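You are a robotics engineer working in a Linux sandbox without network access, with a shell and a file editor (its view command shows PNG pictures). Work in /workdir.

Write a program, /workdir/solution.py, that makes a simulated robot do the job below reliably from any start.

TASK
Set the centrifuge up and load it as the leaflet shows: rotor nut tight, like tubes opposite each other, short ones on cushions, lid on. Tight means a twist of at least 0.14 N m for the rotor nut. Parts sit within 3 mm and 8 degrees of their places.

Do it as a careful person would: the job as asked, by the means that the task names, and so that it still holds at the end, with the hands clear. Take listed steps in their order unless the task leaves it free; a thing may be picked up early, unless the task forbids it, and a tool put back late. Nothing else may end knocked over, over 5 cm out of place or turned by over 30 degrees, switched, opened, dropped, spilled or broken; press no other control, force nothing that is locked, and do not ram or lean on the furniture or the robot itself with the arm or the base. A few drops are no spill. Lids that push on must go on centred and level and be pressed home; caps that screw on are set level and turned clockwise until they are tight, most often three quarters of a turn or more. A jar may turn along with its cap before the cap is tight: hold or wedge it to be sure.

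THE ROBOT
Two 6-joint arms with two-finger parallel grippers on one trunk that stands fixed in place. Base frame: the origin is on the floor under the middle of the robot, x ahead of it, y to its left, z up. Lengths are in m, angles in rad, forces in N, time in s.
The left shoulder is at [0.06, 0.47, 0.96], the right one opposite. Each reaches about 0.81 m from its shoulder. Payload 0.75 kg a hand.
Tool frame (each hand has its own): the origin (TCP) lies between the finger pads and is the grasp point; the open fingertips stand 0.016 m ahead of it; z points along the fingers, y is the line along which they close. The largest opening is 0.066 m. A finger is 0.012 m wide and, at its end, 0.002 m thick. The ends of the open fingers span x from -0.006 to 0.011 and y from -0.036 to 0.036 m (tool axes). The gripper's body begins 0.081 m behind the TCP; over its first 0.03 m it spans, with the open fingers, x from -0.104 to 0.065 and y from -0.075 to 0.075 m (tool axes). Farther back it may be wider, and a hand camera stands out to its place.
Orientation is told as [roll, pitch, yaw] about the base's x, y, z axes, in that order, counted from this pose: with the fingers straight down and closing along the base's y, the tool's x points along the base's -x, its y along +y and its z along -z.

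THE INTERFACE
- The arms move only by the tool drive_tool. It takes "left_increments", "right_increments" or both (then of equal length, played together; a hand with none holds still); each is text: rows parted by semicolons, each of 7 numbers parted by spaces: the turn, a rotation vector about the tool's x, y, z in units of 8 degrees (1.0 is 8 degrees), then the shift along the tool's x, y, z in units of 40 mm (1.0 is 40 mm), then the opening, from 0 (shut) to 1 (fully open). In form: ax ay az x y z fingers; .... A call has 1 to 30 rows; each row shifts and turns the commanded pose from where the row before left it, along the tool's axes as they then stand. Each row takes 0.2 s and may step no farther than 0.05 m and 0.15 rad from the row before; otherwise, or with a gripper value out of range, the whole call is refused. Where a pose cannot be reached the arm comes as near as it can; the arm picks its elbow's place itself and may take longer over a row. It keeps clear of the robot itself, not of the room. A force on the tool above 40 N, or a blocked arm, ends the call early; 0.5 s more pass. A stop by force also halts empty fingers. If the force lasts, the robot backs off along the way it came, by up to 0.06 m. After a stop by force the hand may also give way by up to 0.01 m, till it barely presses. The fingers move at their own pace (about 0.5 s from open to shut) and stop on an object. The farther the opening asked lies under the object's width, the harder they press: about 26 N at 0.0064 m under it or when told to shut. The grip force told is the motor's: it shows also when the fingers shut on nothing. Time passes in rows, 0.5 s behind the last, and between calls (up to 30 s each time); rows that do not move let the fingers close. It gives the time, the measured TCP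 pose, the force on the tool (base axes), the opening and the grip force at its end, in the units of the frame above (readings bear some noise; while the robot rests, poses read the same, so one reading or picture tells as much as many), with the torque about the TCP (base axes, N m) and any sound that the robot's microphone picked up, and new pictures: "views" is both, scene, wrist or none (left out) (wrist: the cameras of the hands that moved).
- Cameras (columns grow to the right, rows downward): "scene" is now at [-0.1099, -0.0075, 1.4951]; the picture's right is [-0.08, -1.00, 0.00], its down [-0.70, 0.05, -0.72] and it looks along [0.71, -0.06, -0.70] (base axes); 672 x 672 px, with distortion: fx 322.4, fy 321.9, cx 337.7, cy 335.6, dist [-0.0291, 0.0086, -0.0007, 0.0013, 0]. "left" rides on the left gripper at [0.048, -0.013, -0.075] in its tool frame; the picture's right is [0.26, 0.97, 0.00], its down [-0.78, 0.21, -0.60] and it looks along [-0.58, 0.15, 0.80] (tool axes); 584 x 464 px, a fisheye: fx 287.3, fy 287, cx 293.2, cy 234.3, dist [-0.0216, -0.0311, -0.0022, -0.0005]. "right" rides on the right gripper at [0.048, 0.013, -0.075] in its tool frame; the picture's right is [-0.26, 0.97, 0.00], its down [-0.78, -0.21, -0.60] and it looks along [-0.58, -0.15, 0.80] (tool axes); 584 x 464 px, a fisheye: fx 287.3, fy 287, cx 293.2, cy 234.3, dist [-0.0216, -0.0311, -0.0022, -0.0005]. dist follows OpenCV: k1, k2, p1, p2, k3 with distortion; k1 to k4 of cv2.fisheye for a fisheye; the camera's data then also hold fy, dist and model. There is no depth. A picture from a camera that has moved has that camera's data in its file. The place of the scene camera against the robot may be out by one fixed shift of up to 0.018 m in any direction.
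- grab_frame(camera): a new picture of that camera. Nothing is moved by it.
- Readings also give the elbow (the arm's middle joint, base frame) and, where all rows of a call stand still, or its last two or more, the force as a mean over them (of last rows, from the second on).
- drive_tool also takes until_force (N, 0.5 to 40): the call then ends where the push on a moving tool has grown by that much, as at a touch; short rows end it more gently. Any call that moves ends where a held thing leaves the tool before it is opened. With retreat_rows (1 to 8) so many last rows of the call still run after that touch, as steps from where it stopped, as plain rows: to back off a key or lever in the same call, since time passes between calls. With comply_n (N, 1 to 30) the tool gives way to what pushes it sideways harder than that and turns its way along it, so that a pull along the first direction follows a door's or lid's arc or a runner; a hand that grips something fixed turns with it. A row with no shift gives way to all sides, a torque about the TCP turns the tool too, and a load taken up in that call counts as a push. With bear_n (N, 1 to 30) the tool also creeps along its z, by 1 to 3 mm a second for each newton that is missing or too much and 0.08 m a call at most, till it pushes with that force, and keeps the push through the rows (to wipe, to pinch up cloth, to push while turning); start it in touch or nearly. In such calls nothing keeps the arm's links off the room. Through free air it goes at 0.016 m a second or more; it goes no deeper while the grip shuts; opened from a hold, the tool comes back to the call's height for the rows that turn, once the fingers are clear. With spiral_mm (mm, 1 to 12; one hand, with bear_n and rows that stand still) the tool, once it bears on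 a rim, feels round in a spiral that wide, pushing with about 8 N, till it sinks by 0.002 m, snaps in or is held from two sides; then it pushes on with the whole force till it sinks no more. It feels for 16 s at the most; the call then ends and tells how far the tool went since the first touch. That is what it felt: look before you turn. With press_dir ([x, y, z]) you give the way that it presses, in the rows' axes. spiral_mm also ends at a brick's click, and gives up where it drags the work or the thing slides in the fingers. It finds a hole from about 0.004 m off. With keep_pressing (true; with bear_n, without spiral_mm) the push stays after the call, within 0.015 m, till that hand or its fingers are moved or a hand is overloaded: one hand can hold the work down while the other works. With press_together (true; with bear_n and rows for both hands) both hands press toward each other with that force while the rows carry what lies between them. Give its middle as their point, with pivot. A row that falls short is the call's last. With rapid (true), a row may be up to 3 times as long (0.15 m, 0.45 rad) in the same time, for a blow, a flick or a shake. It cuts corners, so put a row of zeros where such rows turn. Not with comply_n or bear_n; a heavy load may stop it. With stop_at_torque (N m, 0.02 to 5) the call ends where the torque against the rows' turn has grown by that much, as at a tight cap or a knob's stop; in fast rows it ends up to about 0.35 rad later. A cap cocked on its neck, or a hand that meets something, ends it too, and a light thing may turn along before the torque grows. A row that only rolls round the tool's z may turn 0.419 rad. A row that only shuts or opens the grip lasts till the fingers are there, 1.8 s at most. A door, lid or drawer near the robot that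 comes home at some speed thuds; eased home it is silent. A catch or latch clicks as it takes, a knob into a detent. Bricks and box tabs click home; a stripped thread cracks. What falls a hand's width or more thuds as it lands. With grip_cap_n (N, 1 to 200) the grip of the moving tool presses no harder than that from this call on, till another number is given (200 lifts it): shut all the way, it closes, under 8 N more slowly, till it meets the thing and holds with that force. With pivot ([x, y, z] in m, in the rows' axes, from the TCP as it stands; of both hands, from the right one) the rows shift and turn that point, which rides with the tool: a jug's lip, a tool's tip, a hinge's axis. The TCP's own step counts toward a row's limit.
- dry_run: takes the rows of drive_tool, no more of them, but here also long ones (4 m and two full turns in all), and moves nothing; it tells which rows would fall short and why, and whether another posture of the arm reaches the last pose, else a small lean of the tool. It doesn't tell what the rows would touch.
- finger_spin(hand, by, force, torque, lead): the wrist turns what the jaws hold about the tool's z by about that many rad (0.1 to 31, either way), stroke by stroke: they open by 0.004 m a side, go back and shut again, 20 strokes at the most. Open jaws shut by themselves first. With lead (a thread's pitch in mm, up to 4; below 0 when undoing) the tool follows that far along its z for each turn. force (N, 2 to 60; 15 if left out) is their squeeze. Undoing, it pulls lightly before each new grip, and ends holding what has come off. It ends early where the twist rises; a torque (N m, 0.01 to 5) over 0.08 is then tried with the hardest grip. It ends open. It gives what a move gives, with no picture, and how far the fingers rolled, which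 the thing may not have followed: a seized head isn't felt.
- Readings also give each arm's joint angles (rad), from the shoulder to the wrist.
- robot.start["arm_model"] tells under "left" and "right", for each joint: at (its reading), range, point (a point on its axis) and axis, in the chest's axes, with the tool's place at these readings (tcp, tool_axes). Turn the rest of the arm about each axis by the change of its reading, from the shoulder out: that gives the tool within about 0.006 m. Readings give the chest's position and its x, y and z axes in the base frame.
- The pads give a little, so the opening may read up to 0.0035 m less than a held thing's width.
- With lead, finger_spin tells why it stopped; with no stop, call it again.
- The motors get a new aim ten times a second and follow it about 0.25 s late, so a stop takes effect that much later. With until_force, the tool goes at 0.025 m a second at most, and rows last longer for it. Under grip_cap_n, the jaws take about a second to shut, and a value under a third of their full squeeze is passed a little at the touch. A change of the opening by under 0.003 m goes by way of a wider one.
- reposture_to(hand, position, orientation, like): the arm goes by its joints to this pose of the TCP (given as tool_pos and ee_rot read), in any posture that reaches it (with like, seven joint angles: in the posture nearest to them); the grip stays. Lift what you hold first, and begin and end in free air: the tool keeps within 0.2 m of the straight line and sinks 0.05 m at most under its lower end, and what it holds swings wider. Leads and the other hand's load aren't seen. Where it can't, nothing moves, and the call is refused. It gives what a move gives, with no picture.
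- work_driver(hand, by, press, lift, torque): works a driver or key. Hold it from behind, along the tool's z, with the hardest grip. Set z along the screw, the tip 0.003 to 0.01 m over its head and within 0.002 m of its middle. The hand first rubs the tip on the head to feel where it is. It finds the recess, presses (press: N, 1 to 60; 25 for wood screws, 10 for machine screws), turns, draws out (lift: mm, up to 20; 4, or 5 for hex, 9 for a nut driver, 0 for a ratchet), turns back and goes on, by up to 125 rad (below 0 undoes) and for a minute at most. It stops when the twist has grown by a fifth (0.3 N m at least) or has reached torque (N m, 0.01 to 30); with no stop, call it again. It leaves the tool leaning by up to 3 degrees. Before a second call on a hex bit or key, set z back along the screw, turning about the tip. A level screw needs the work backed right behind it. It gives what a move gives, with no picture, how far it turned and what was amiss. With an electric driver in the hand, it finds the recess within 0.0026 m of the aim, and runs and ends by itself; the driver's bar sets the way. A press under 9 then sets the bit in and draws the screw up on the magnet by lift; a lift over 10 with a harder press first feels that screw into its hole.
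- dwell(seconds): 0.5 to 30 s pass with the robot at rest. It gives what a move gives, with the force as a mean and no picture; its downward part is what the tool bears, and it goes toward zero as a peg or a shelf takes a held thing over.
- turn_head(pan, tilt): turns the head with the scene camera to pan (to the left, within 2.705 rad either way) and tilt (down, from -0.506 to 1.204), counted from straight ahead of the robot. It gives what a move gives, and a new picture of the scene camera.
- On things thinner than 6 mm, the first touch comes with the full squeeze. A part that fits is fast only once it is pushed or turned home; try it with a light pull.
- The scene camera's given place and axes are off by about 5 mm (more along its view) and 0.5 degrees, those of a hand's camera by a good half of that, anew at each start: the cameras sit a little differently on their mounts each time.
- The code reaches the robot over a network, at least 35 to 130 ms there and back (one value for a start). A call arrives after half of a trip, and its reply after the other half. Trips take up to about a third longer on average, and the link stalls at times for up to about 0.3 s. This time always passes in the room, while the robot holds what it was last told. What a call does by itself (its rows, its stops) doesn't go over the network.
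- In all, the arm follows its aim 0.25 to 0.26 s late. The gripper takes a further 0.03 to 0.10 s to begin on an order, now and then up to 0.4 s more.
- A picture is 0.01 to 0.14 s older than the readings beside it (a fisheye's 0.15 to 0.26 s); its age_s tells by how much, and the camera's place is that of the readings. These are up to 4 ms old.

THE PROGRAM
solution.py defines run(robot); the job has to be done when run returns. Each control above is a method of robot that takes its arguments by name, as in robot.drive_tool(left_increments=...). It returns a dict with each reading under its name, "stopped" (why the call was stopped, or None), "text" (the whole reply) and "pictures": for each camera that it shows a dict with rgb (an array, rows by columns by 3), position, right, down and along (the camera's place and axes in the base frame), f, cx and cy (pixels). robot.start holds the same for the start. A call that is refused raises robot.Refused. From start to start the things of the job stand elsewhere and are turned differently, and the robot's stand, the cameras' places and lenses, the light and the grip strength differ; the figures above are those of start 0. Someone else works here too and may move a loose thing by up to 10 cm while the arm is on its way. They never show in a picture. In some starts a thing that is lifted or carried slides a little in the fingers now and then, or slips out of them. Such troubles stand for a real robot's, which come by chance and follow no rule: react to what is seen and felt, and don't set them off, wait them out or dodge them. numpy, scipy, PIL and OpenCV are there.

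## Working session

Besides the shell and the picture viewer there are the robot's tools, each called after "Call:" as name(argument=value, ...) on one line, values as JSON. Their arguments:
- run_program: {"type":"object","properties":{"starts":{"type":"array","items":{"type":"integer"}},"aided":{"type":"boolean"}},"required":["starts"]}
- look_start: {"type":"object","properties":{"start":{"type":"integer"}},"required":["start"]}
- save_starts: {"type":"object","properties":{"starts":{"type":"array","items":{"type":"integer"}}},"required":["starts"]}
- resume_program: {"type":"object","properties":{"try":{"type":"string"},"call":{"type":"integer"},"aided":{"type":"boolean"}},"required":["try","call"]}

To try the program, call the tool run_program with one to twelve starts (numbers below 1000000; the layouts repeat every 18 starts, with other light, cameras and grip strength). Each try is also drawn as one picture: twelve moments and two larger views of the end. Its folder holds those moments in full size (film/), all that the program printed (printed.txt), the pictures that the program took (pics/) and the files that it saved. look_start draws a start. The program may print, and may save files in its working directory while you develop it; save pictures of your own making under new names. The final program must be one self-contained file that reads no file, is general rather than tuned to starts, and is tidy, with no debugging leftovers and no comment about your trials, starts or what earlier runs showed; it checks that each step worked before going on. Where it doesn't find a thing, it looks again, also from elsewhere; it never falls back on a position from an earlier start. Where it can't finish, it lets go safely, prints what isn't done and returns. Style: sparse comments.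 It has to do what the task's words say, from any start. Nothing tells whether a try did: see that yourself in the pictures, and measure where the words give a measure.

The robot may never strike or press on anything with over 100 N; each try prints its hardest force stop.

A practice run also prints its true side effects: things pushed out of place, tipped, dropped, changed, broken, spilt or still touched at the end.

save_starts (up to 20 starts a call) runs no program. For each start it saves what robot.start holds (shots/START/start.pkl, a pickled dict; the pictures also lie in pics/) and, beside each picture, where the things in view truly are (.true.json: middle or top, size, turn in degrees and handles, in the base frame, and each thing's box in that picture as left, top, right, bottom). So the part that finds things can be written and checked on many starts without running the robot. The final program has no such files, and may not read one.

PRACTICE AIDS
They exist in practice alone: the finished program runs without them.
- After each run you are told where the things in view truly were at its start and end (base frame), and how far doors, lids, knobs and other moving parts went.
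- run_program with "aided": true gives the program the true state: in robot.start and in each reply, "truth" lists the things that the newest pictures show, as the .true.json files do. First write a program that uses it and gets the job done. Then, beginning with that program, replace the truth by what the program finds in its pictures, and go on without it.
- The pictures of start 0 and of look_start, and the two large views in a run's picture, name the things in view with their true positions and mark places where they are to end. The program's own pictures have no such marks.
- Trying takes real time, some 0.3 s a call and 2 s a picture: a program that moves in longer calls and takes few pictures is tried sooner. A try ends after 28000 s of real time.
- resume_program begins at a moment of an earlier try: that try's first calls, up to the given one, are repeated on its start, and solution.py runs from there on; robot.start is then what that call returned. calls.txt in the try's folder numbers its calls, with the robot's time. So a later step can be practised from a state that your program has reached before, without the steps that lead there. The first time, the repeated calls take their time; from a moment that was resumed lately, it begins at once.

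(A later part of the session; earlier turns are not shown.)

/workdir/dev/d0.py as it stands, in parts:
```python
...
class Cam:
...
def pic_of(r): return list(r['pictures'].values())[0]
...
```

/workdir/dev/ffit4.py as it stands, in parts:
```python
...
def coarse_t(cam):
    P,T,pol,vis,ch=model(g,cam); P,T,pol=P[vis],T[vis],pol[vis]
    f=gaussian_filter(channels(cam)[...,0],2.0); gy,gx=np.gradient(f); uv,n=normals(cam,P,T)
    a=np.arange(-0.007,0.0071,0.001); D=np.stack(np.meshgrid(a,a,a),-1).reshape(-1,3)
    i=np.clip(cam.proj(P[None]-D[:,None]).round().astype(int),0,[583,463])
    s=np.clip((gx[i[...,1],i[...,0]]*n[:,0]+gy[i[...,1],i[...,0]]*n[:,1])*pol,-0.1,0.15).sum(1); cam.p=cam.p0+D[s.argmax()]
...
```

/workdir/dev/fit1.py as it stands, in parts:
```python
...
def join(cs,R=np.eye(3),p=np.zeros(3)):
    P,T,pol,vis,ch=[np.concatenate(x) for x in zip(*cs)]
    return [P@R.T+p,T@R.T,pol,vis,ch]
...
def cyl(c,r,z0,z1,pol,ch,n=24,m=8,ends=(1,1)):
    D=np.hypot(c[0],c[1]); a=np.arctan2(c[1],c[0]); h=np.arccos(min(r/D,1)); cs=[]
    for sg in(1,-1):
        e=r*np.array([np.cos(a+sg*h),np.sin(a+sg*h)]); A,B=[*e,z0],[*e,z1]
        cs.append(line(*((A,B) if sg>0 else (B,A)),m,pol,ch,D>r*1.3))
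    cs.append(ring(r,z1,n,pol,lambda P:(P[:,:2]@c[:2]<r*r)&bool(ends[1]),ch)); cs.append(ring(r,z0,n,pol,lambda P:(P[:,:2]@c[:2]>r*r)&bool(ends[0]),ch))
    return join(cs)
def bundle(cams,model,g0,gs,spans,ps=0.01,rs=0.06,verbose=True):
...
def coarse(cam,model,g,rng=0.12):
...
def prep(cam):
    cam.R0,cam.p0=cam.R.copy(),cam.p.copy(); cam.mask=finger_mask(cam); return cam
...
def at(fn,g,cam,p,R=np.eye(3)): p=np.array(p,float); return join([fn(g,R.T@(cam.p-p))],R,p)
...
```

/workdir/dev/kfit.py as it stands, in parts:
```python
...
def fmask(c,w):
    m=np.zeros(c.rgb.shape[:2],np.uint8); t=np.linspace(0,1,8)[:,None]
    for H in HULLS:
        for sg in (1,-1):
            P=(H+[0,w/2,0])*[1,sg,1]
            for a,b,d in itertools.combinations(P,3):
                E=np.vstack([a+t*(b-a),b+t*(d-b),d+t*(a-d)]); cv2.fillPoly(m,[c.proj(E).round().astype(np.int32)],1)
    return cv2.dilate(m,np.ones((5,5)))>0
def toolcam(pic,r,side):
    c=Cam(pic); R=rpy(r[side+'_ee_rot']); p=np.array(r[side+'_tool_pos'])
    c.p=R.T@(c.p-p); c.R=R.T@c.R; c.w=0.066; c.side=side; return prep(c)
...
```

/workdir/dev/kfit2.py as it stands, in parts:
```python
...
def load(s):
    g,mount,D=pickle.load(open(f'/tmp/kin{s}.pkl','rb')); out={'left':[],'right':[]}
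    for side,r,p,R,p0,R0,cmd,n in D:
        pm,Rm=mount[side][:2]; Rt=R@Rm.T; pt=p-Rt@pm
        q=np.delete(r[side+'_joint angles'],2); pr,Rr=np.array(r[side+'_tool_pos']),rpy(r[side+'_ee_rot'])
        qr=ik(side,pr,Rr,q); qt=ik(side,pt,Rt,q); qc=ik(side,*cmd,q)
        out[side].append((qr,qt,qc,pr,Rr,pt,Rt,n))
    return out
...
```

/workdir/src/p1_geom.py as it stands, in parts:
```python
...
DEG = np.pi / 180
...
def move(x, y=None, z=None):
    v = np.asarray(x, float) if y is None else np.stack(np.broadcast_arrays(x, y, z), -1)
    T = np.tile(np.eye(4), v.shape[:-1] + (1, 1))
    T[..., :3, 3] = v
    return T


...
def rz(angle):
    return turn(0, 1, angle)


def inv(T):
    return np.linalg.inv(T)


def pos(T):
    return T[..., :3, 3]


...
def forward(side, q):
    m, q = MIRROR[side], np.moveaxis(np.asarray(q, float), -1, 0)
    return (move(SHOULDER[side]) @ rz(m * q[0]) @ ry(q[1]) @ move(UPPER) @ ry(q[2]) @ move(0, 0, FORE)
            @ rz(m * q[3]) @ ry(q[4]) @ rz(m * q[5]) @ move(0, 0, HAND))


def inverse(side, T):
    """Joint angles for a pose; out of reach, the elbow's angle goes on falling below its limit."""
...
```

```bash
cd /workdir/dev; cat > a1.py <<'E'
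import sys,pickle
exec(open('/workdir/src/p1_geom.py').read())
np.set_printoptions(linewidth=200,suppress=True,precision=2)
log=pickle.load(open('/workdir/runs/007_start1/log.pkl','rb'))
qc0=log[0][1]
for t,qc,q,r,g in log[:1]+log[1:61:2]+log[61:]:
    print(t.ljust(5),(qc-qc0)/DEG,(q-qc0)/DEG,(qc-q)/DEG,r['right_ft_force'])
E
python3 a1.py
```

```text
start [0. 0. 0. 0. 0. 0.] [ 0.02 -0.74 -0.26 -0.17  0.21  0.37] [-0.02  0.74  0.26  0.17 -0.21 -0.37] [0.4, 0.6, 1.2]
tri   [ 0.1  -0.2   0.14  0.14  0.14  0.14] [ 0.02 -0.65 -0.14 -0.11  0.22  0.41] [ 0.08  0.45  0.28  0.25 -0.08 -0.27] [1.5, 0.7, 1.8]
tri   [ 0.3  -0.6   0.42  0.42  0.42  0.42] [ 0.07 -0.56 -0.2   0.08  0.42  0.32] [ 0.23 -0.04  0.62  0.34 -0.    0.1 ] [1.0, 0.4, 0.0]
tri   [ 0.5 -1.   0.7  0.7  0.7  0.7] [ 0.31 -0.62  0.14  0.25  0.59  0.49] [ 0.19 -0.38  0.56  0.45  0.11  0.21] [1.3, 1.1, 0.9]
tri   [ 0.7  -1.4   0.98  0.98  0.98  0.98] [ 0.57 -0.59  0.53  0.46  0.97  1.07] [ 0.13 -0.81  0.45  0.52  0.01 -0.09] [2.2, 1.8, 0.3]
tri   [ 0.9  -1.8   1.26  1.26  1.26  1.26] [ 0.85 -0.65  0.8   1.05  1.25  1.46] [ 0.05 -1.15  0.46  0.21  0.01 -0.2 ] [3.0, 2.2, -0.8]
tri   [ 1.1  -2.2   1.54  1.54  1.54  1.54] [ 0.83 -0.7   1.12  1.31  1.36  1.35] [ 0.27 -1.5   0.42  0.23  0.18  0.19] [4.0, 2.8, -0.5]
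tri   [ 1.3  -2.6   1.82  1.82  1.82  1.82] [ 1.23 -0.88  1.55  1.3   1.39  1.69] [ 0.07 -1.72  0.27  0.52  0.43  0.13] [3.7, 3.3, -1.0]
tri   [ 1.5 -3.   2.1  2.1  2.1  2.1] [ 1.42 -1.22  1.71  1.78  1.93  2.05] [ 0.08 -1.78  0.39  0.32  0.17  0.05] [3.8, 2.0, -0.9]
tri   [ 1.3  -2.6   1.82  1.82  1.82  1.82] [ 1.41 -1.26  1.72  1.78  1.97  2.05] [-0.11 -1.34  0.1   0.04 -0.15 -0.23] [1.0, 1.2, -1.8]
tri   [ 1.1  -2.2   1.54  1.54  1.54  1.54] [ 1.26 -1.31  1.7   1.54  1.88  1.87] [-0.16 -0.89 -0.16 -0.   -0.34 -0.33] [0.3, 1.1, -0.8]
tri   [ 0.9  -1.8   1.26  1.26  1.26  1.26] [ 0.97 -1.31  1.36  1.38  1.73  1.24] [-0.07 -0.49 -0.1  -0.12 -0.47  0.02] [-1.9, -2.4, -1.4]
tri   [ 0.7  -1.4   0.98  0.98  0.98  0.98] [ 0.81 -1.3   1.06  0.77  1.25  1.02] [-0.11 -0.1  -0.08  0.21 -0.27 -0.04] [-2.2, -1.8, 0.1]
tri   [ 0.5 -1.   0.7  0.7  0.7  0.7] [ 0.7  -1.28  0.84  0.76  1.22  0.97] [-0.2   0.28 -0.14 -0.06 -0.52 -0.27] [-3.7, -2.2, -0.9]
tri   [ 0.3  -0.6   0.42  0.42  0.42  0.42] [ 0.56 -1.12  0.62  0.11  0.73  0.74] [-0.26  0.52 -0.2   0.31 -0.31 -0.32] [-2.4, -2.4, 0.1]
tri   [ 0.1  -0.2   0.14  0.14  0.14  0.14] [ 0.29 -0.72  0.29  0.07  0.66  0.48] [-0.19  0.52 -0.15  0.07 -0.52 -0.34] [-3.9, -3.7, -0.3]
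tri   [-0.1   0.2  -0.14 -0.14 -0.14 -0.14] [ 0.04 -0.11 -0.31 -0.04  0.64  0.4 ] [-0.14  0.31  0.17 -0.1  -0.78 -0.54] [-3.2, -3.1, -0.1]
tri   [-0.3   0.6  -0.42 -0.42 -0.42 -0.42] [-0.12  0.08 -0.3  -0.52 -0.06 -0.19] [-0.18  0.52 -0.12  0.1  -0.36 -0.23] [-3.6, -1.8, 0.6]
tri   [-0.5  1.  -0.7 -0.7 -0.7 -0.7] [-0.44  0.72 -0.8  -0.61  0.03 -0.47] [-0.06  0.28  0.1  -0.09 -0.73 -0.23] [-4.2, -3.3, 0.8]
tri   [-0.7   1.4  -0.98 -0.98 -0.98 -0.98] [-0.5   0.95 -0.75 -1.22 -0.61 -0.44] [-0.2   0.45 -0.23  0.24 -0.37 -0.54] [-2.7, -2.5, -1.0]
tri   [-0.9   1.8  -1.26 -1.26 -1.26 -1.26] [-0.83  1.43 -1.16 -1.36 -0.64 -1.34] [-0.07  0.37 -0.1   0.1  -0.62  0.08] [-3.6, -2.9, 0.8]
tri   [-0.9   1.8  -1.26 -1.26 -1.26 -1.26] [-0.92  1.72 -1.47 -1.42 -0.62 -1.29] [ 0.02  0.08  0.21  0.16 -0.64  0.03] [-2.4, -3.0, 0.7]
tri   [-0.7   1.4  -0.98 -0.98 -0.98 -0.98] [-0.77  1.67 -1.32 -1.26 -0.83 -1.14] [ 0.07 -0.27  0.34  0.28 -0.15  0.16] [0.0, -0.5, 0.0]
tri   [-0.5  1.  -0.7 -0.7 -0.7 -0.7] [-0.75  1.65 -1.09 -1.01 -0.86 -0.72] [ 0.25 -0.65  0.39  0.31  0.16  0.02] [2.3, 1.6, -0.5]
tri   [-0.3   0.6  -0.42 -0.42 -0.42 -0.42] [-0.38  1.66 -0.82 -0.94 -0.72 -0.26] [ 0.08 -1.06  0.4   0.52  0.3  -0.16] [2.2, 2.0, -0.2]
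tri   [-0.1   0.2  -0.14 -0.14 -0.14 -0.14] [-0.14  1.57 -0.48 -0.54 -0.46 -0.03] [ 0.04 -1.37  0.34  0.4   0.32 -0.11] [4.2, 2.7, -1.0]
tri   [ 0.1  -0.2   0.14  0.14  0.14  0.14] [-0.12  1.49 -0.19 -0.16 -0.21 -0.05] [ 0.22 -1.69  0.33  0.3   0.35  0.19] [3.8, 3.2, -0.4]
tri   [ 0.3  -0.6   0.42  0.42  0.42  0.42] [ 0.11  1.3  -0.13  0.11  0.66  0.46] [ 0.19 -1.9   0.55  0.31 -0.24 -0.04] [3.9, 2.8, -0.3]
tri   [ 0.5 -1.   0.7  0.7  0.7  0.7] [0.49 0.61 0.42 0.15 0.51 0.66] [ 0.01 -1.61  0.28  0.55  0.19  0.04] [4.9, 4.3, -0.8]
tri   [ 0.7  -1.4   0.98  0.98  0.98  0.98] [0.59 0.4  0.53 0.63 1.41 1.03] [ 0.11 -1.8   0.45  0.35 -0.43 -0.05] [1.0, 1.6, -1.4]
tri   [ 0.9  -1.8   1.26  1.26  1.26  1.26] [ 0.85 -0.11  0.96  0.8   1.24  1.17] [ 0.05 -1.69  0.3   0.46  0.02  0.09] [5.2, 3.4, -1.1]
still [ 1.  -2.   1.4  1.4  1.4  1.4] [ 0.88 -0.34  1.1   0.94  1.33  1.65] [ 0.12 -1.66  0.3   0.46  0.07 -0.25] [3.7, 2.7, -1.0]
still [ 1.  -2.   1.4  1.4  1.4  1.4] [ 0.91 -0.41  1.16  0.94  1.33  1.69] [ 0.09 -1.59  0.24  0.46  0.07 -0.29] [3.6, 3.7, -0.4]
still [ 1.  -2.   1.4  1.4  1.4  1.4] [ 0.93 -0.45  1.19  0.94  1.34  1.71] [ 0.07 -1.55  0.21  0.46  0.06 -0.31] [3.6, 2.9, 0.4]
still [ 1.  -2.   1.4  1.4  1.4  1.4] [ 0.95 -0.5   1.2   0.94  1.37  1.72] [ 0.05 -1.5   0.2   0.46  0.03 -0.32] [2.8, 2.3, -1.0]
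jump  [-1.   2.  -1.4 -1.4 -1.4 -1.4] [-0.88  1.64 -1.47 -1.32 -0.65 -1.12] [-0.12  0.36  0.07 -0.08 -0.75 -0.28] [-3.6, -2.2, 0.5]
still [-1.   2.  -1.4 -1.4 -1.4 -1.4] [-0.86  1.63 -1.49 -1.54 -0.91 -1.28] [-0.14  0.37  0.09  0.14 -0.49 -0.12] [-2.6, -0.9, 1.4]
jump  [ 1.  -2.   1.4  1.4  1.4  1.4] [ 0.78 -0.27  0.97  1.22  1.1   0.99] [ 0.22 -1.73  0.43  0.18  0.3   0.41] [3.5, 3.5, -1.1]
still [ 1.  -2.   1.4  1.4  1.4  1.4] [ 0.83 -0.35  1.12  1.22  1.14  1.03] [ 0.17 -1.65  0.28  0.18  0.26  0.37] [3.4, 2.8, -1.9]
jump  [-0.5  1.  -0.7 -0.7 -0.7 -0.7] [-0.3   0.4  -0.36 -0.54 -0.44 -0.59] [-0.2   0.6  -0.34 -0.16 -0.26 -0.11] [-4.2, -3.7, 0.5]
still [-0.5  1.  -0.7 -0.7 -0.7 -0.7] [-0.32  0.61 -0.69 -0.79 -0.49 -0.5 ] [-0.18  0.39 -0.01  0.09 -0.21 -0.2 ] [-3.8, -2.8, -0.9]
jump  [ 0.5 -1.   0.7  0.7  0.7  0.7] [ 0.29  0.61 -0.09  0.38  0.73  0.65] [ 0.21 -1.61  0.79  0.32 -0.03  0.05] [3.6, 3.2, 0.4]
still [ 0.5 -1.   0.7  0.7  0.7  0.7] [ 0.4   0.6  -0.1   0.38  0.81  0.76] [ 0.1  -1.6   0.8   0.32 -0.11 -0.06] [3.4, 2.4, -0.1]
jump  [-0.25  0.5  -0.35 -0.35 -0.35 -0.35] [ 0.09  0.56 -0.33 -0.44  0.23  0.27] [-0.34 -0.06 -0.02  0.09 -0.58 -0.62] [-2.0, -2.8, 0.1]
still [-0.25  0.5  -0.35 -0.35 -0.35 -0.35] [ 0.12  0.59 -0.44 -0.57  0.2   0.35] [-0.37 -0.09  0.09  0.22 -0.55 -0.7 ] [-2.5, -1.4, -0.7]
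jump  [ 1.25 -2.5   1.75  1.75  1.75  1.75] [ 1.15 -0.52  0.97  1.06  1.74  1.83] [ 0.1  -1.98  0.78  0.69  0.01 -0.08] [4.0, 3.0, -1.2]
still [ 1.25 -2.5   1.75  1.75  1.75  1.75] [ 1.19 -0.7   1.17  1.3   1.81  1.89] [ 0.06 -1.8   0.58  0.45 -0.06 -0.14] [4.2, 3.0, -0.6]
jump  [-1.   2.  -1.4 -1.4 -1.4 -1.4] [-0.78  1.62 -1.4  -1.42 -0.69 -0.75] [-0.22  0.38 -0.    0.02 -0.71 -0.65] [-3.3, -3.0, -0.8]
still [-1.   2.  -1.4 -1.4 -1.4 -1.4] [-0.85  1.7  -1.49 -1.34 -0.91 -0.96] [-0.15  0.3   0.09 -0.06 -0.49 -0.44] [-1.9, -2.3, 1.1]
jump  [ 1.  -2.   1.4  1.4  1.4  1.4] [ 0.86 -0.26  0.97  1.07  0.97  1.41] [ 0.14 -1.74  0.43  0.33  0.43 -0.01] [4.4, 2.7, -1.2]
still [ 1.  -2.   1.4  1.4  1.4  1.4] [ 0.9  -0.32  1.04  1.06  1.07  1.51] [ 0.1  -1.68  0.36  0.34  0.33 -0.11] [5.3, 2.3, -1.0]
```

```bash
cd /workdir/dev; python3 -c "import matplotlib; print(matplotlib.__version__)"; cat > a1.py <<'E'
import sys,pickle,json
import fit1,kfit,ffit4,rfit
from fit1 import Cam,prep,bundle,at,centri,join,sleeve,cyl,pic_of,coarse
import d0
exec(open('/workdir/src/p1_geom.py').read())
np.set_printoptions(linewidth=200,suppress=True,precision=2)
log=pickle.load(open('/workdir/runs/007_start1/log.pkl','rb'))
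cams=[];Q=[]
for t,qc,q,r,g in log:
    if g:
        if not cams:
            c=kfit.toolcam(pic_of(g),r,'right'); ffit4.coarse_t(c); bundle([c],ffit4.model,kfit.FG,{},[6,4,3,2,2],ps=0.0025,rs=0.005,verbose=False); M=move(c.p); M[:3,:3]=c.R; mask=kfit.fmask(c,0.066)
        c=Cam(pic_of(g)); c.fm=mask; prep(c); cams.append(c); Q.append((t,qc,q))
def cap(ch): return lambda g,c: cyl(c,0.008,0.083-0.0157,0.083,-1,ch,m=4)
def model(g,cam):
    Rb=d0.rz(np.radians(3)); pb=np.array([.425,-.136,0.74])+Rb@[0.022,0,0]
    return join([at(centri,g,cam,pb,Rb)])
g=dict(kfit.GC)
for c in cams: coarse(c,model,g,0.13)
g,X=bundle(cams,model,g,{},[12,10,8,6,5,4,3,2,2],verbose=False)
D=[]
for c,(t,qc,q) in zip(cams,Q):
    C=move(c.p); C[:3,:3]=c.R; T=C@inv(M); qt=inverse('right',T); D.append(np.r_[(qt-q)/DEG,(pos(T)-pos(forward('right',q)))*1000])
D=np.array(D)
for (t,qc,q),d in zip(Q,D-D.mean(0)): print(t.ljust(5),((qc-Q[0][1])/DEG)[1].round(1),d)
print(D.mean(0))
E
python3 a1.py
```

```text
start 0.0 [-0.    0.09 -0.07 -0.01  0.03  0.13  0.14  0.08 -0.3 ]
tri   -0.2 [ 0.02  0.06 -0.1  -0.05  0.06 -0.    0.14  0.13  0.07]
tri   -0.8 [ 0.01  0.04 -0.05 -0.06 -0.1   0.03  0.48  0.22 -0.05]
tri   -1.4 [ 0.04 -0.02  0.04 -0.06 -0.1   0.16 -0.03  0.11 -0.14]
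tri   -2.0 [-0.04  0.11 -0.22 -0.01  0.13 -0.12  0.64  0.03  0.08]
tri   -2.6 [-0.09  0.14 -0.28  0.08  0.2  -0.14  0.76 -0.1   0.02]
tri   -2.8 [-0.01  0.13 -0.27  0.04  0.15 -0.09  0.53  0.29  0.05]
tri   -2.2 [-0.03  0.15 -0.3   0.06  0.19 -0.1   0.58  0.24 -0.01]
tri   -1.6 [-0.01  0.16 -0.24 -0.05  0.15 -0.07  0.55  0.03 -0.33]
tri   -1.0 [-0.04  0.16 -0.16  0.03  0.21 -0.1   0.13 -0.34 -0.61]
tri   -0.4 [ 0.02  0.04 -0.09 -0.    0.09 -0.04 -0.11  0.12  0.06]
tri   0.2 [-0.04  0.07 -0.11  0.09  0.12 -0.23  0.09 -0.01 -0.01]
tri   0.8 [ 0.09 -0.12  0.2  -0.06 -0.1   0.12 -0.77  0.1   0.04]
tri   1.4 [ 0.05 -0.14  0.21  0.   -0.09  0.09 -0.76  0.02  0.2 ]
tri   2.0 [ 0.1  -0.19  0.34 -0.07 -0.19  0.17 -1.04  0.07  0.06]
tri   1.4 [ 0.05 -0.17  0.28 -0.2  -0.15  0.16 -0.46 -0.44  0.25]
tri   0.8 [ 0.02 -0.15  0.25 -0.05 -0.2   0.17 -0.3  -0.16  0.18]
tri   0.2 [ 0.   -0.09  0.16  0.03 -0.14  0.06 -0.23 -0.    0.05]
tri   -0.4 [-0.03 -0.04  0.02  0.01 -0.01 -0.01  0.15 -0.09  0.28]
tri   -1.0 [-0.08  0.08 -0.14  0.09  0.11 -0.17  0.54 -0.11 -0.03]
tri   -1.6 [-0.1   0.05 -0.11  0.09  0.06 -0.09  0.66 -0.24  0.02]
still 2.0 [ 0.08 -0.22  0.43 -0.09 -0.33  0.16 -0.88 -0.06 -0.07]
still -2.0 [-0.03  0.1  -0.23  0.1   0.15 -0.14  0.44  0.29  0.19]
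still 1.0 [ 0.03 -0.11  0.2  -0.01 -0.18  0.09 -0.4   0.09  0.11]
still -1.0 [ 0.01 -0.02  0.05 -0.01 -0.02  0.02 -0.12 -0.09 -0.07]
still 0.5 [ 0.01 -0.05  0.13  0.03 -0.08  0.04 -0.36 -0.06 -0.18]
still -2.5 [-0.05  0.07 -0.15  0.09  0.07 -0.19  0.43  0.05  0.01]
still 2.0 [ 0.08 -0.22  0.36 -0.1  -0.16  0.24 -1.08 -0.22  0.22]
still -2.0 [-0.04  0.09 -0.15  0.09  0.12 -0.14  0.27  0.05 -0.07]
[ 0.55 -0.92  0.65 -0.44 -0.97  0.38 -1.55  2.8   4.51]Traceback (most recent call last):
  File "<string>", line 1, in <module>
    import matplotlib; print(matplotlib.__version__)
    ^^^^^^^^^^^^^^^^^
ModuleNotFoundError: No module named 'matplotlib'
```

```bash
cd /workdir/dev; cat > a2.py <<'E'
import pickle
exec(open('/workdir/src/p1_geom.py').read())
np.set_printoptions(linewidth=220,suppress=True,precision=2)
log=pickle.load(open('/workdir/runs/007_start1/log.pkl','rb'))
QC=np.array([l[1] for l in log]); Q=np.array([l[2] for l in log])
for j in range(6): print(j,(np.diff(Q[:61,j])/DEG*100).round().astype(int))
P=pos(forward('right',Q))*1000; PC=pos(forward('right',QC))*1000
for k in range(3): print('xyz'[k],np.diff(P[:61,k]).round(1))
print(np.diff(PC,axis=0)[5]); print([l[3]['clock'] for l in log[:12]]); print(log[5][3]['text'])
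E
python3 a2.py
```

```text
0 [  0   2   3  18   6  21   5  27   1  -1  -1  17  23   0  19   0   0 -11  -4  -5 -23  -4 -12   3 -15 -10  -3 -24  -3  -9 -15  -4 -12 -24  -9  -6   0 -27  -6 -11   2   4  11  -1   2  17  21   1  23   1   1  24  -1  17
  22   0  10  14  12   6]
1 [  9   7   2  -1  -5  -6   9   0  -5  -2  -3  -1 -17 -17 -17  -3  -1  -5   0  -2   2  -1   3   4  -3  12   4  24  16  24  38  12   6  33  31   6  17  26  22  22   8  -6   1   6  -7  -2   2  -1  -7   7 -15  -8 -11 -41
 -29 -20  -1 -14 -36 -15]
2 [ 12 -12   6  15  20  51 -12   8  19  17  15  23  20   4  12   3  -2   4  -7 -19 -14 -19 -12 -11 -10 -22  -1 -23 -10 -18 -42  -8   9 -23 -27  -1   6 -26 -15 -18 -13  11   4  -9  32  21   5  19  15  -8  36   2   4  32
  23  10   0   6  38   4]
3 [  6  18   1  18   0  -1  22  -9  68   8  19   1  -2  49  -1   0   0 -18  -6 -17   1   5 -67 -13  12 -13 -52  14 -18   1 -12 -51   2   3 -12 -47 -14   7 -21   0  -7   0  17  13  12   4   3  69 -29  31   6  -1  28   5
  -2  22  26   5  11   2]
4 [  2  16   3  26  -9  -5  43   4  24   3   9   7  -4  38  16   0   3  -9   1 -11  -4  -3 -45   7 -10  -7 -42 -13   6  -6   5 -43 -27  12  -4 -46 -17  -1  -2  -9  11 -16  -5  14 -17  10   4  22   4  41 -16  23  63  -9
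  -5   9  80  -3 -14  10]
5 [  4   1  -9  11   6  21  36  43  -3 -10  -2  11  23  16  20   0   0 -16  -2 -39 -24  -6 -16   9 -14   6 -29 -24  -2  -9   1 -35 -24 -25  -4  -9  12 -64 -26   1   4   5  10  -6  48  15  31 -22  46  -1  -2  12  39   3
  16  32   6   6   8  56]
x [-0.7 -0.5 -0.5 -2.6 -0.8 -2.9 -1.4 -1.7 -2.8 -0.8 -1.2 -2.  -1.8 -2.1 -1.8 -0.1 -0.   1.1  0.6  1.7  1.9  0.9  3.7  0.3  1.2  1.8  2.4  2.1  0.7  1.2  2.4  2.7  0.9  1.6  1.7  2.5  0.4  2.2  1.3  1.4  0.2 -0.2 -1.
 -0.3 -1.1 -2.1 -1.5 -2.8 -1.3 -1.5 -1.1 -1.9 -2.3 -1.8 -1.7 -1.  -3.2 -0.9 -1.8 -0.7]
y [-0.3  0.6 -0.1  0.5 -0.1 -0.3  0.2  1.1  0.5 -0.5 -0.3  0.1  0.8  0.2  0.4 -0.1 -0.  -1.  -0.2  0.2 -0.8  0.6 -0.9  0.1  0.  -0.1 -0.5 -0.2 -0.5  0.1 -0.1 -0.3 -0.4 -1.1 -0.  -0.5 -0.2 -0.8 -0.5  0.   0.1  0.3  1.1
  0.2 -0.2  0.3  1.1  0.6  0.2  0.1 -0.6  0.9 -0.9  0.5  0.8  0.1 -0.6  0.9  0.2  0.1]
z [-1.4  0.  -0.5 -0.8 -0.6 -2.2 -0.2 -0.4 -0.6 -0.7 -0.6 -1.1  0.3  1.1  0.7  0.1  0.2  0.2  0.3  1.2  0.6  1.1  0.5  0.2  0.8  0.2 -0.2 -0.7 -0.8 -1.  -0.9 -0.4 -0.9 -1.6 -1.1 -0.3 -1.7 -0.8 -1.  -0.8  0.  -0.  -0.3
 -0.1 -1.  -1.  -0.5 -1.  -0.2 -0.3 -0.6  0.5  0.5  1.7  1.2  1.1 -0.1  0.9  1.   1. ]
[-1.65  0.24  0.86]
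[6.0, 7.0, 8.0, 8.8, 9.7, 10.7, 11.5, 12.4, 13.4, 14.2, 15.1, 16.0]
clock: 10.7
left_tool_pos: [0.301, 0.5006, 1.0477]
left_ee_rot: [0.005, 0.009, -0.002]
left_ft_force: [2.8, 0.4, 0.1]
left_wrist_torque: [-0.06, 0.0, -0.04]
left_opening: 0.0658
left_gripper_force: 0.1
left_joint angles: [-0.12, -0.377, 0.0, 1.991, -0.007, 1.536, -0.122]
left_elbow: [0.0048, 0.4636, 1.2617]
right_tool_pos: [0.416, -0.159, 0.9242]
right_ee_rot: [0.005, -0.098, 0.695]
right_ft_force: [1.3, 1.1, 0.9]
right_wrist_torque: [0.07, -0.09, 0.02]
right_opening: 0.066
right_gripper_force: 0.1
right_joint angles: [0.717, 0.386, 0.0, 1.499, 0.003, 1.161, 0.019]
right_elbow: [0.1906, -0.3608, 1.2139]
right joints allow a turn about the tool's z of: [2.967, -2.967]
chest position: [0.0001, 0.0, 0.9601]
chest axes: [[1.0, 0.0, 0.0], [0.0, 1.0, 0.0], [0.0, 0.0, 1.0]]
head pan, tilt: [-0.052, 0.911]
```

```bash
cd /workdir/dev; python3 -c "
import pickle
for f in ('cent2','rot','kin2','kin3','kin7'):
    g=pickle.load(open(f'/tmp/{f}.pkl','rb'))[0]; print(f,{k:round(float(v)*1000,2) for k,v in g.items()})
s=pickle.load(open('/workdir/shots/0/start.pkl','rb')); print(s.keys()); print({k:v for k,v in s['pictures']['left'].items() if k!='rgb'})
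import glob
for i in range(0,18,3):
    s=pickle.load(open(f'/workdir/shots/{i}/start.pkl','rb')); p=s['pictures']; print(p['scene']['position'],p['scene']['f'],p['scene']['rgb'].shape,p['left']['f'],p['left']['cx'],p['left']['cy'],p['left']['rgb'].shape,s['left_tool_pos'],s['right_tool_pos'],s['head pan, tilt'])
"; cat ../runs/007_start1/calls.txt | sed -n 1,12p | cut -c1-150; ls ../runs/007_start1/pics | head -12
```

```text
cent2 {'r1': 101.58, 'r2': 94.39, 'z2': 101.28, 'z3': 38.86, 'r4': 23.08, 'z4': 49.88, 'x0': -154.4, 'x1': -114.98, 'ly': 103.2, 'sr': 8.61, 'sR': 11.44, 'sh': 8.0, 'caph': 11.97, 'yaw': 4.1, 'off': 22.31, 'lz': -0.58}
rot {'b': 514.93, 'hr': 51.73, 'hz': 35.39, 's1': 19.73, 'th': 14.05, 'rh': 10.27, 'R': 18.55, 'H': 39.07, 'hx': 5.91, 'sr': 8.57, 'sR': 11.07, 'sh': 8.0}
kin2 {'r1': 101.82, 'r2': 94.34, 'z2': 101.32, 'z3': 39.12, 'r4': 23.12, 'z4': 49.68, 'x0': -153.89, 'x1': -115.07, 'ly': 102.3, 'sr': 8.65, 'sR': 11.73, 'sh': 8.0, 'caph': 15.66, 'yaw': -4.97, 'off': 20.83, 'lz': -1.12, 'b': 515.7, 'hr': 51.69, 'hz': 37.51, 's1': 19.58, 'th': 13.94, 'rh': 10.23, 'R': 18.52, 'H': 41.14, 'hx': 5.88, 'rx': 0.12, 'ry': -0.36, 'ryaw': 3.99, 'capr': 7.79}
kin3 {'r1': 102.17, 'r2': 94.91, 'z2': 101.12, 'z3': 38.49, 'r4': 23.36, 'z4': 48.86, 'x0': -155.22, 'x1': -116.04, 'ly': 103.5, 'sr': 8.66, 'sR': 11.8, 'sh': 8.0, 'caph': 15.85, 'yaw': -0.18, 'off': 22.25, 'lz': -1.26, 'b': 521.85, 'hr': 51.55, 'hz': 39.09, 's1': 19.57, 'th': 13.94, 'rh': 10.21, 'R': 18.53, 'H': 42.85, 'hx': 5.9, 'rx': -0.84, 'ry': 0.13, 'ryaw': -1.86, 'capr': 7.65}
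kin7 {'r1': 101.37, 'r2': 93.76, 'z2': 101.57, 'z3': 39.87, 'r4': 22.86, 'z4': 50.36, 'x0': -152.88, 'x1': -114.65, 'ly': 101.18, 'sr': 8.57, 'sR': 11.77, 'sh': 8.0, 'caph': 15.41, 'yaw': -8.34, 'off': 21.78, 'lz': -0.34, 'b': 514.61, 'hr': 51.82, 'hz': 37.52, 's1': 19.59, 'th': 14.05, 'rh': 10.23, 'R': 18.66, 'H': 41.04, 'hx': 5.83, 'rx': -0.07, 'ry': -0.12, 'ryaw': 1.31, 'capr': 7.62}
dict_keys(['stopped', 'text', 'clock', 'left_tool_pos', 'left_ee_rot', 'left_ft_force', 'left_wrist_torque', 'left_opening', 'left_gripper_force', 'left_joint angles', 'left_elbow', 'right_tool_pos', 'right_ee_rot', 'right_ft_force', 'right_wrist_torque', 'right_opening', 'right_gripper_force', 'right_joint angles', 'right_elbow', 'chest position', 'chest axes', 'head pan, tilt', 'pictures', 'arm_model'])
{'position': array([0.3076, 0.6709, 1.0833]), 'right': array([-0.2583,  0.9659, -0.0155]), 'down': array([0.793 , 0.2213, 0.5676]), 'along': array([ 0.5517,  0.1343, -0.8231]), 'f': 287.3, 'cx': 293.2, 'cy': 234.3, 'fy': 287.0, 'dist': array([-0.0216, -0.0311, -0.0022, -0.0005]), 'model': 'fisheye', 'age_s': 0.209}
[-0.1099 -0.0075  1.4951] 322.4 (672, 672, 3) 287.3 293.2 234.3 (464, 584, 3) [0.3539, 0.6822, 1.0068] [0.2321, -0.6738, 1.0622] [-0.077, 0.771]
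[-0.1254 -0.0145  1.4764] 298.1 (672, 672, 3) 287.3 293.2 234.3 (464, 584, 3) [0.3484, 0.0633, 0.9915] [0.4056, -0.3629, 1.0516] [-0.175, 0.979]
[-0.125   0.0096  1.476 ] 363.0 (672, 672, 3) 287.3 293.2 234.3 (464, 584, 3) [0.3194, 0.1528, 1.0535] [0.328, -0.1339, 1.0467] [0.117, 0.984]
[-0.1188 -0.0119  1.4833] 295.7 (672, 672, 3) 287.3 293.2 234.3 (464, 584, 3) [0.2841, 0.0589, 1.042] [0.3163, -0.1596, 1.0305] [-0.134, 0.899]
[-0.1304 -0.0062  1.4705] 308.2 (672, 672, 3) 287.3 293.2 234.3 (464, 584, 3) [0.3546, 0.68, 0.9773] [0.3764, -0.1817, 1.0171] [-0.08, 1.052]
[-0.1287  0.0041  1.4719] 311.4 (672, 672, 3) 287.3 293.2 234.3 (464, 584, 3) [0.3293, 0.7112, 0.9796] [0.318, -0.1567, 1.0623] [0.052, 1.035]
1 1.9 s drive_tool
2 4.2 s drive_tool
3 6.0 s drive_tool
4 6.1 s grab_frame
5 7.0 s drive_tool
6 7.1 s grab_frame
7 8.0 s drive_tool
8 8.8 s drive_tool
9 9.7 s drive_tool
10 9.8 s grab_frame
11 10.7 s drive_tool
12 11.5 s drive_tool
000_left.json
000_left.png
000_right.json
000_right.png
000_scene.json
000_scene.png
005_right.json
005_right.png
007_right.json
007_right.png
011_right.json
011_right.png
```

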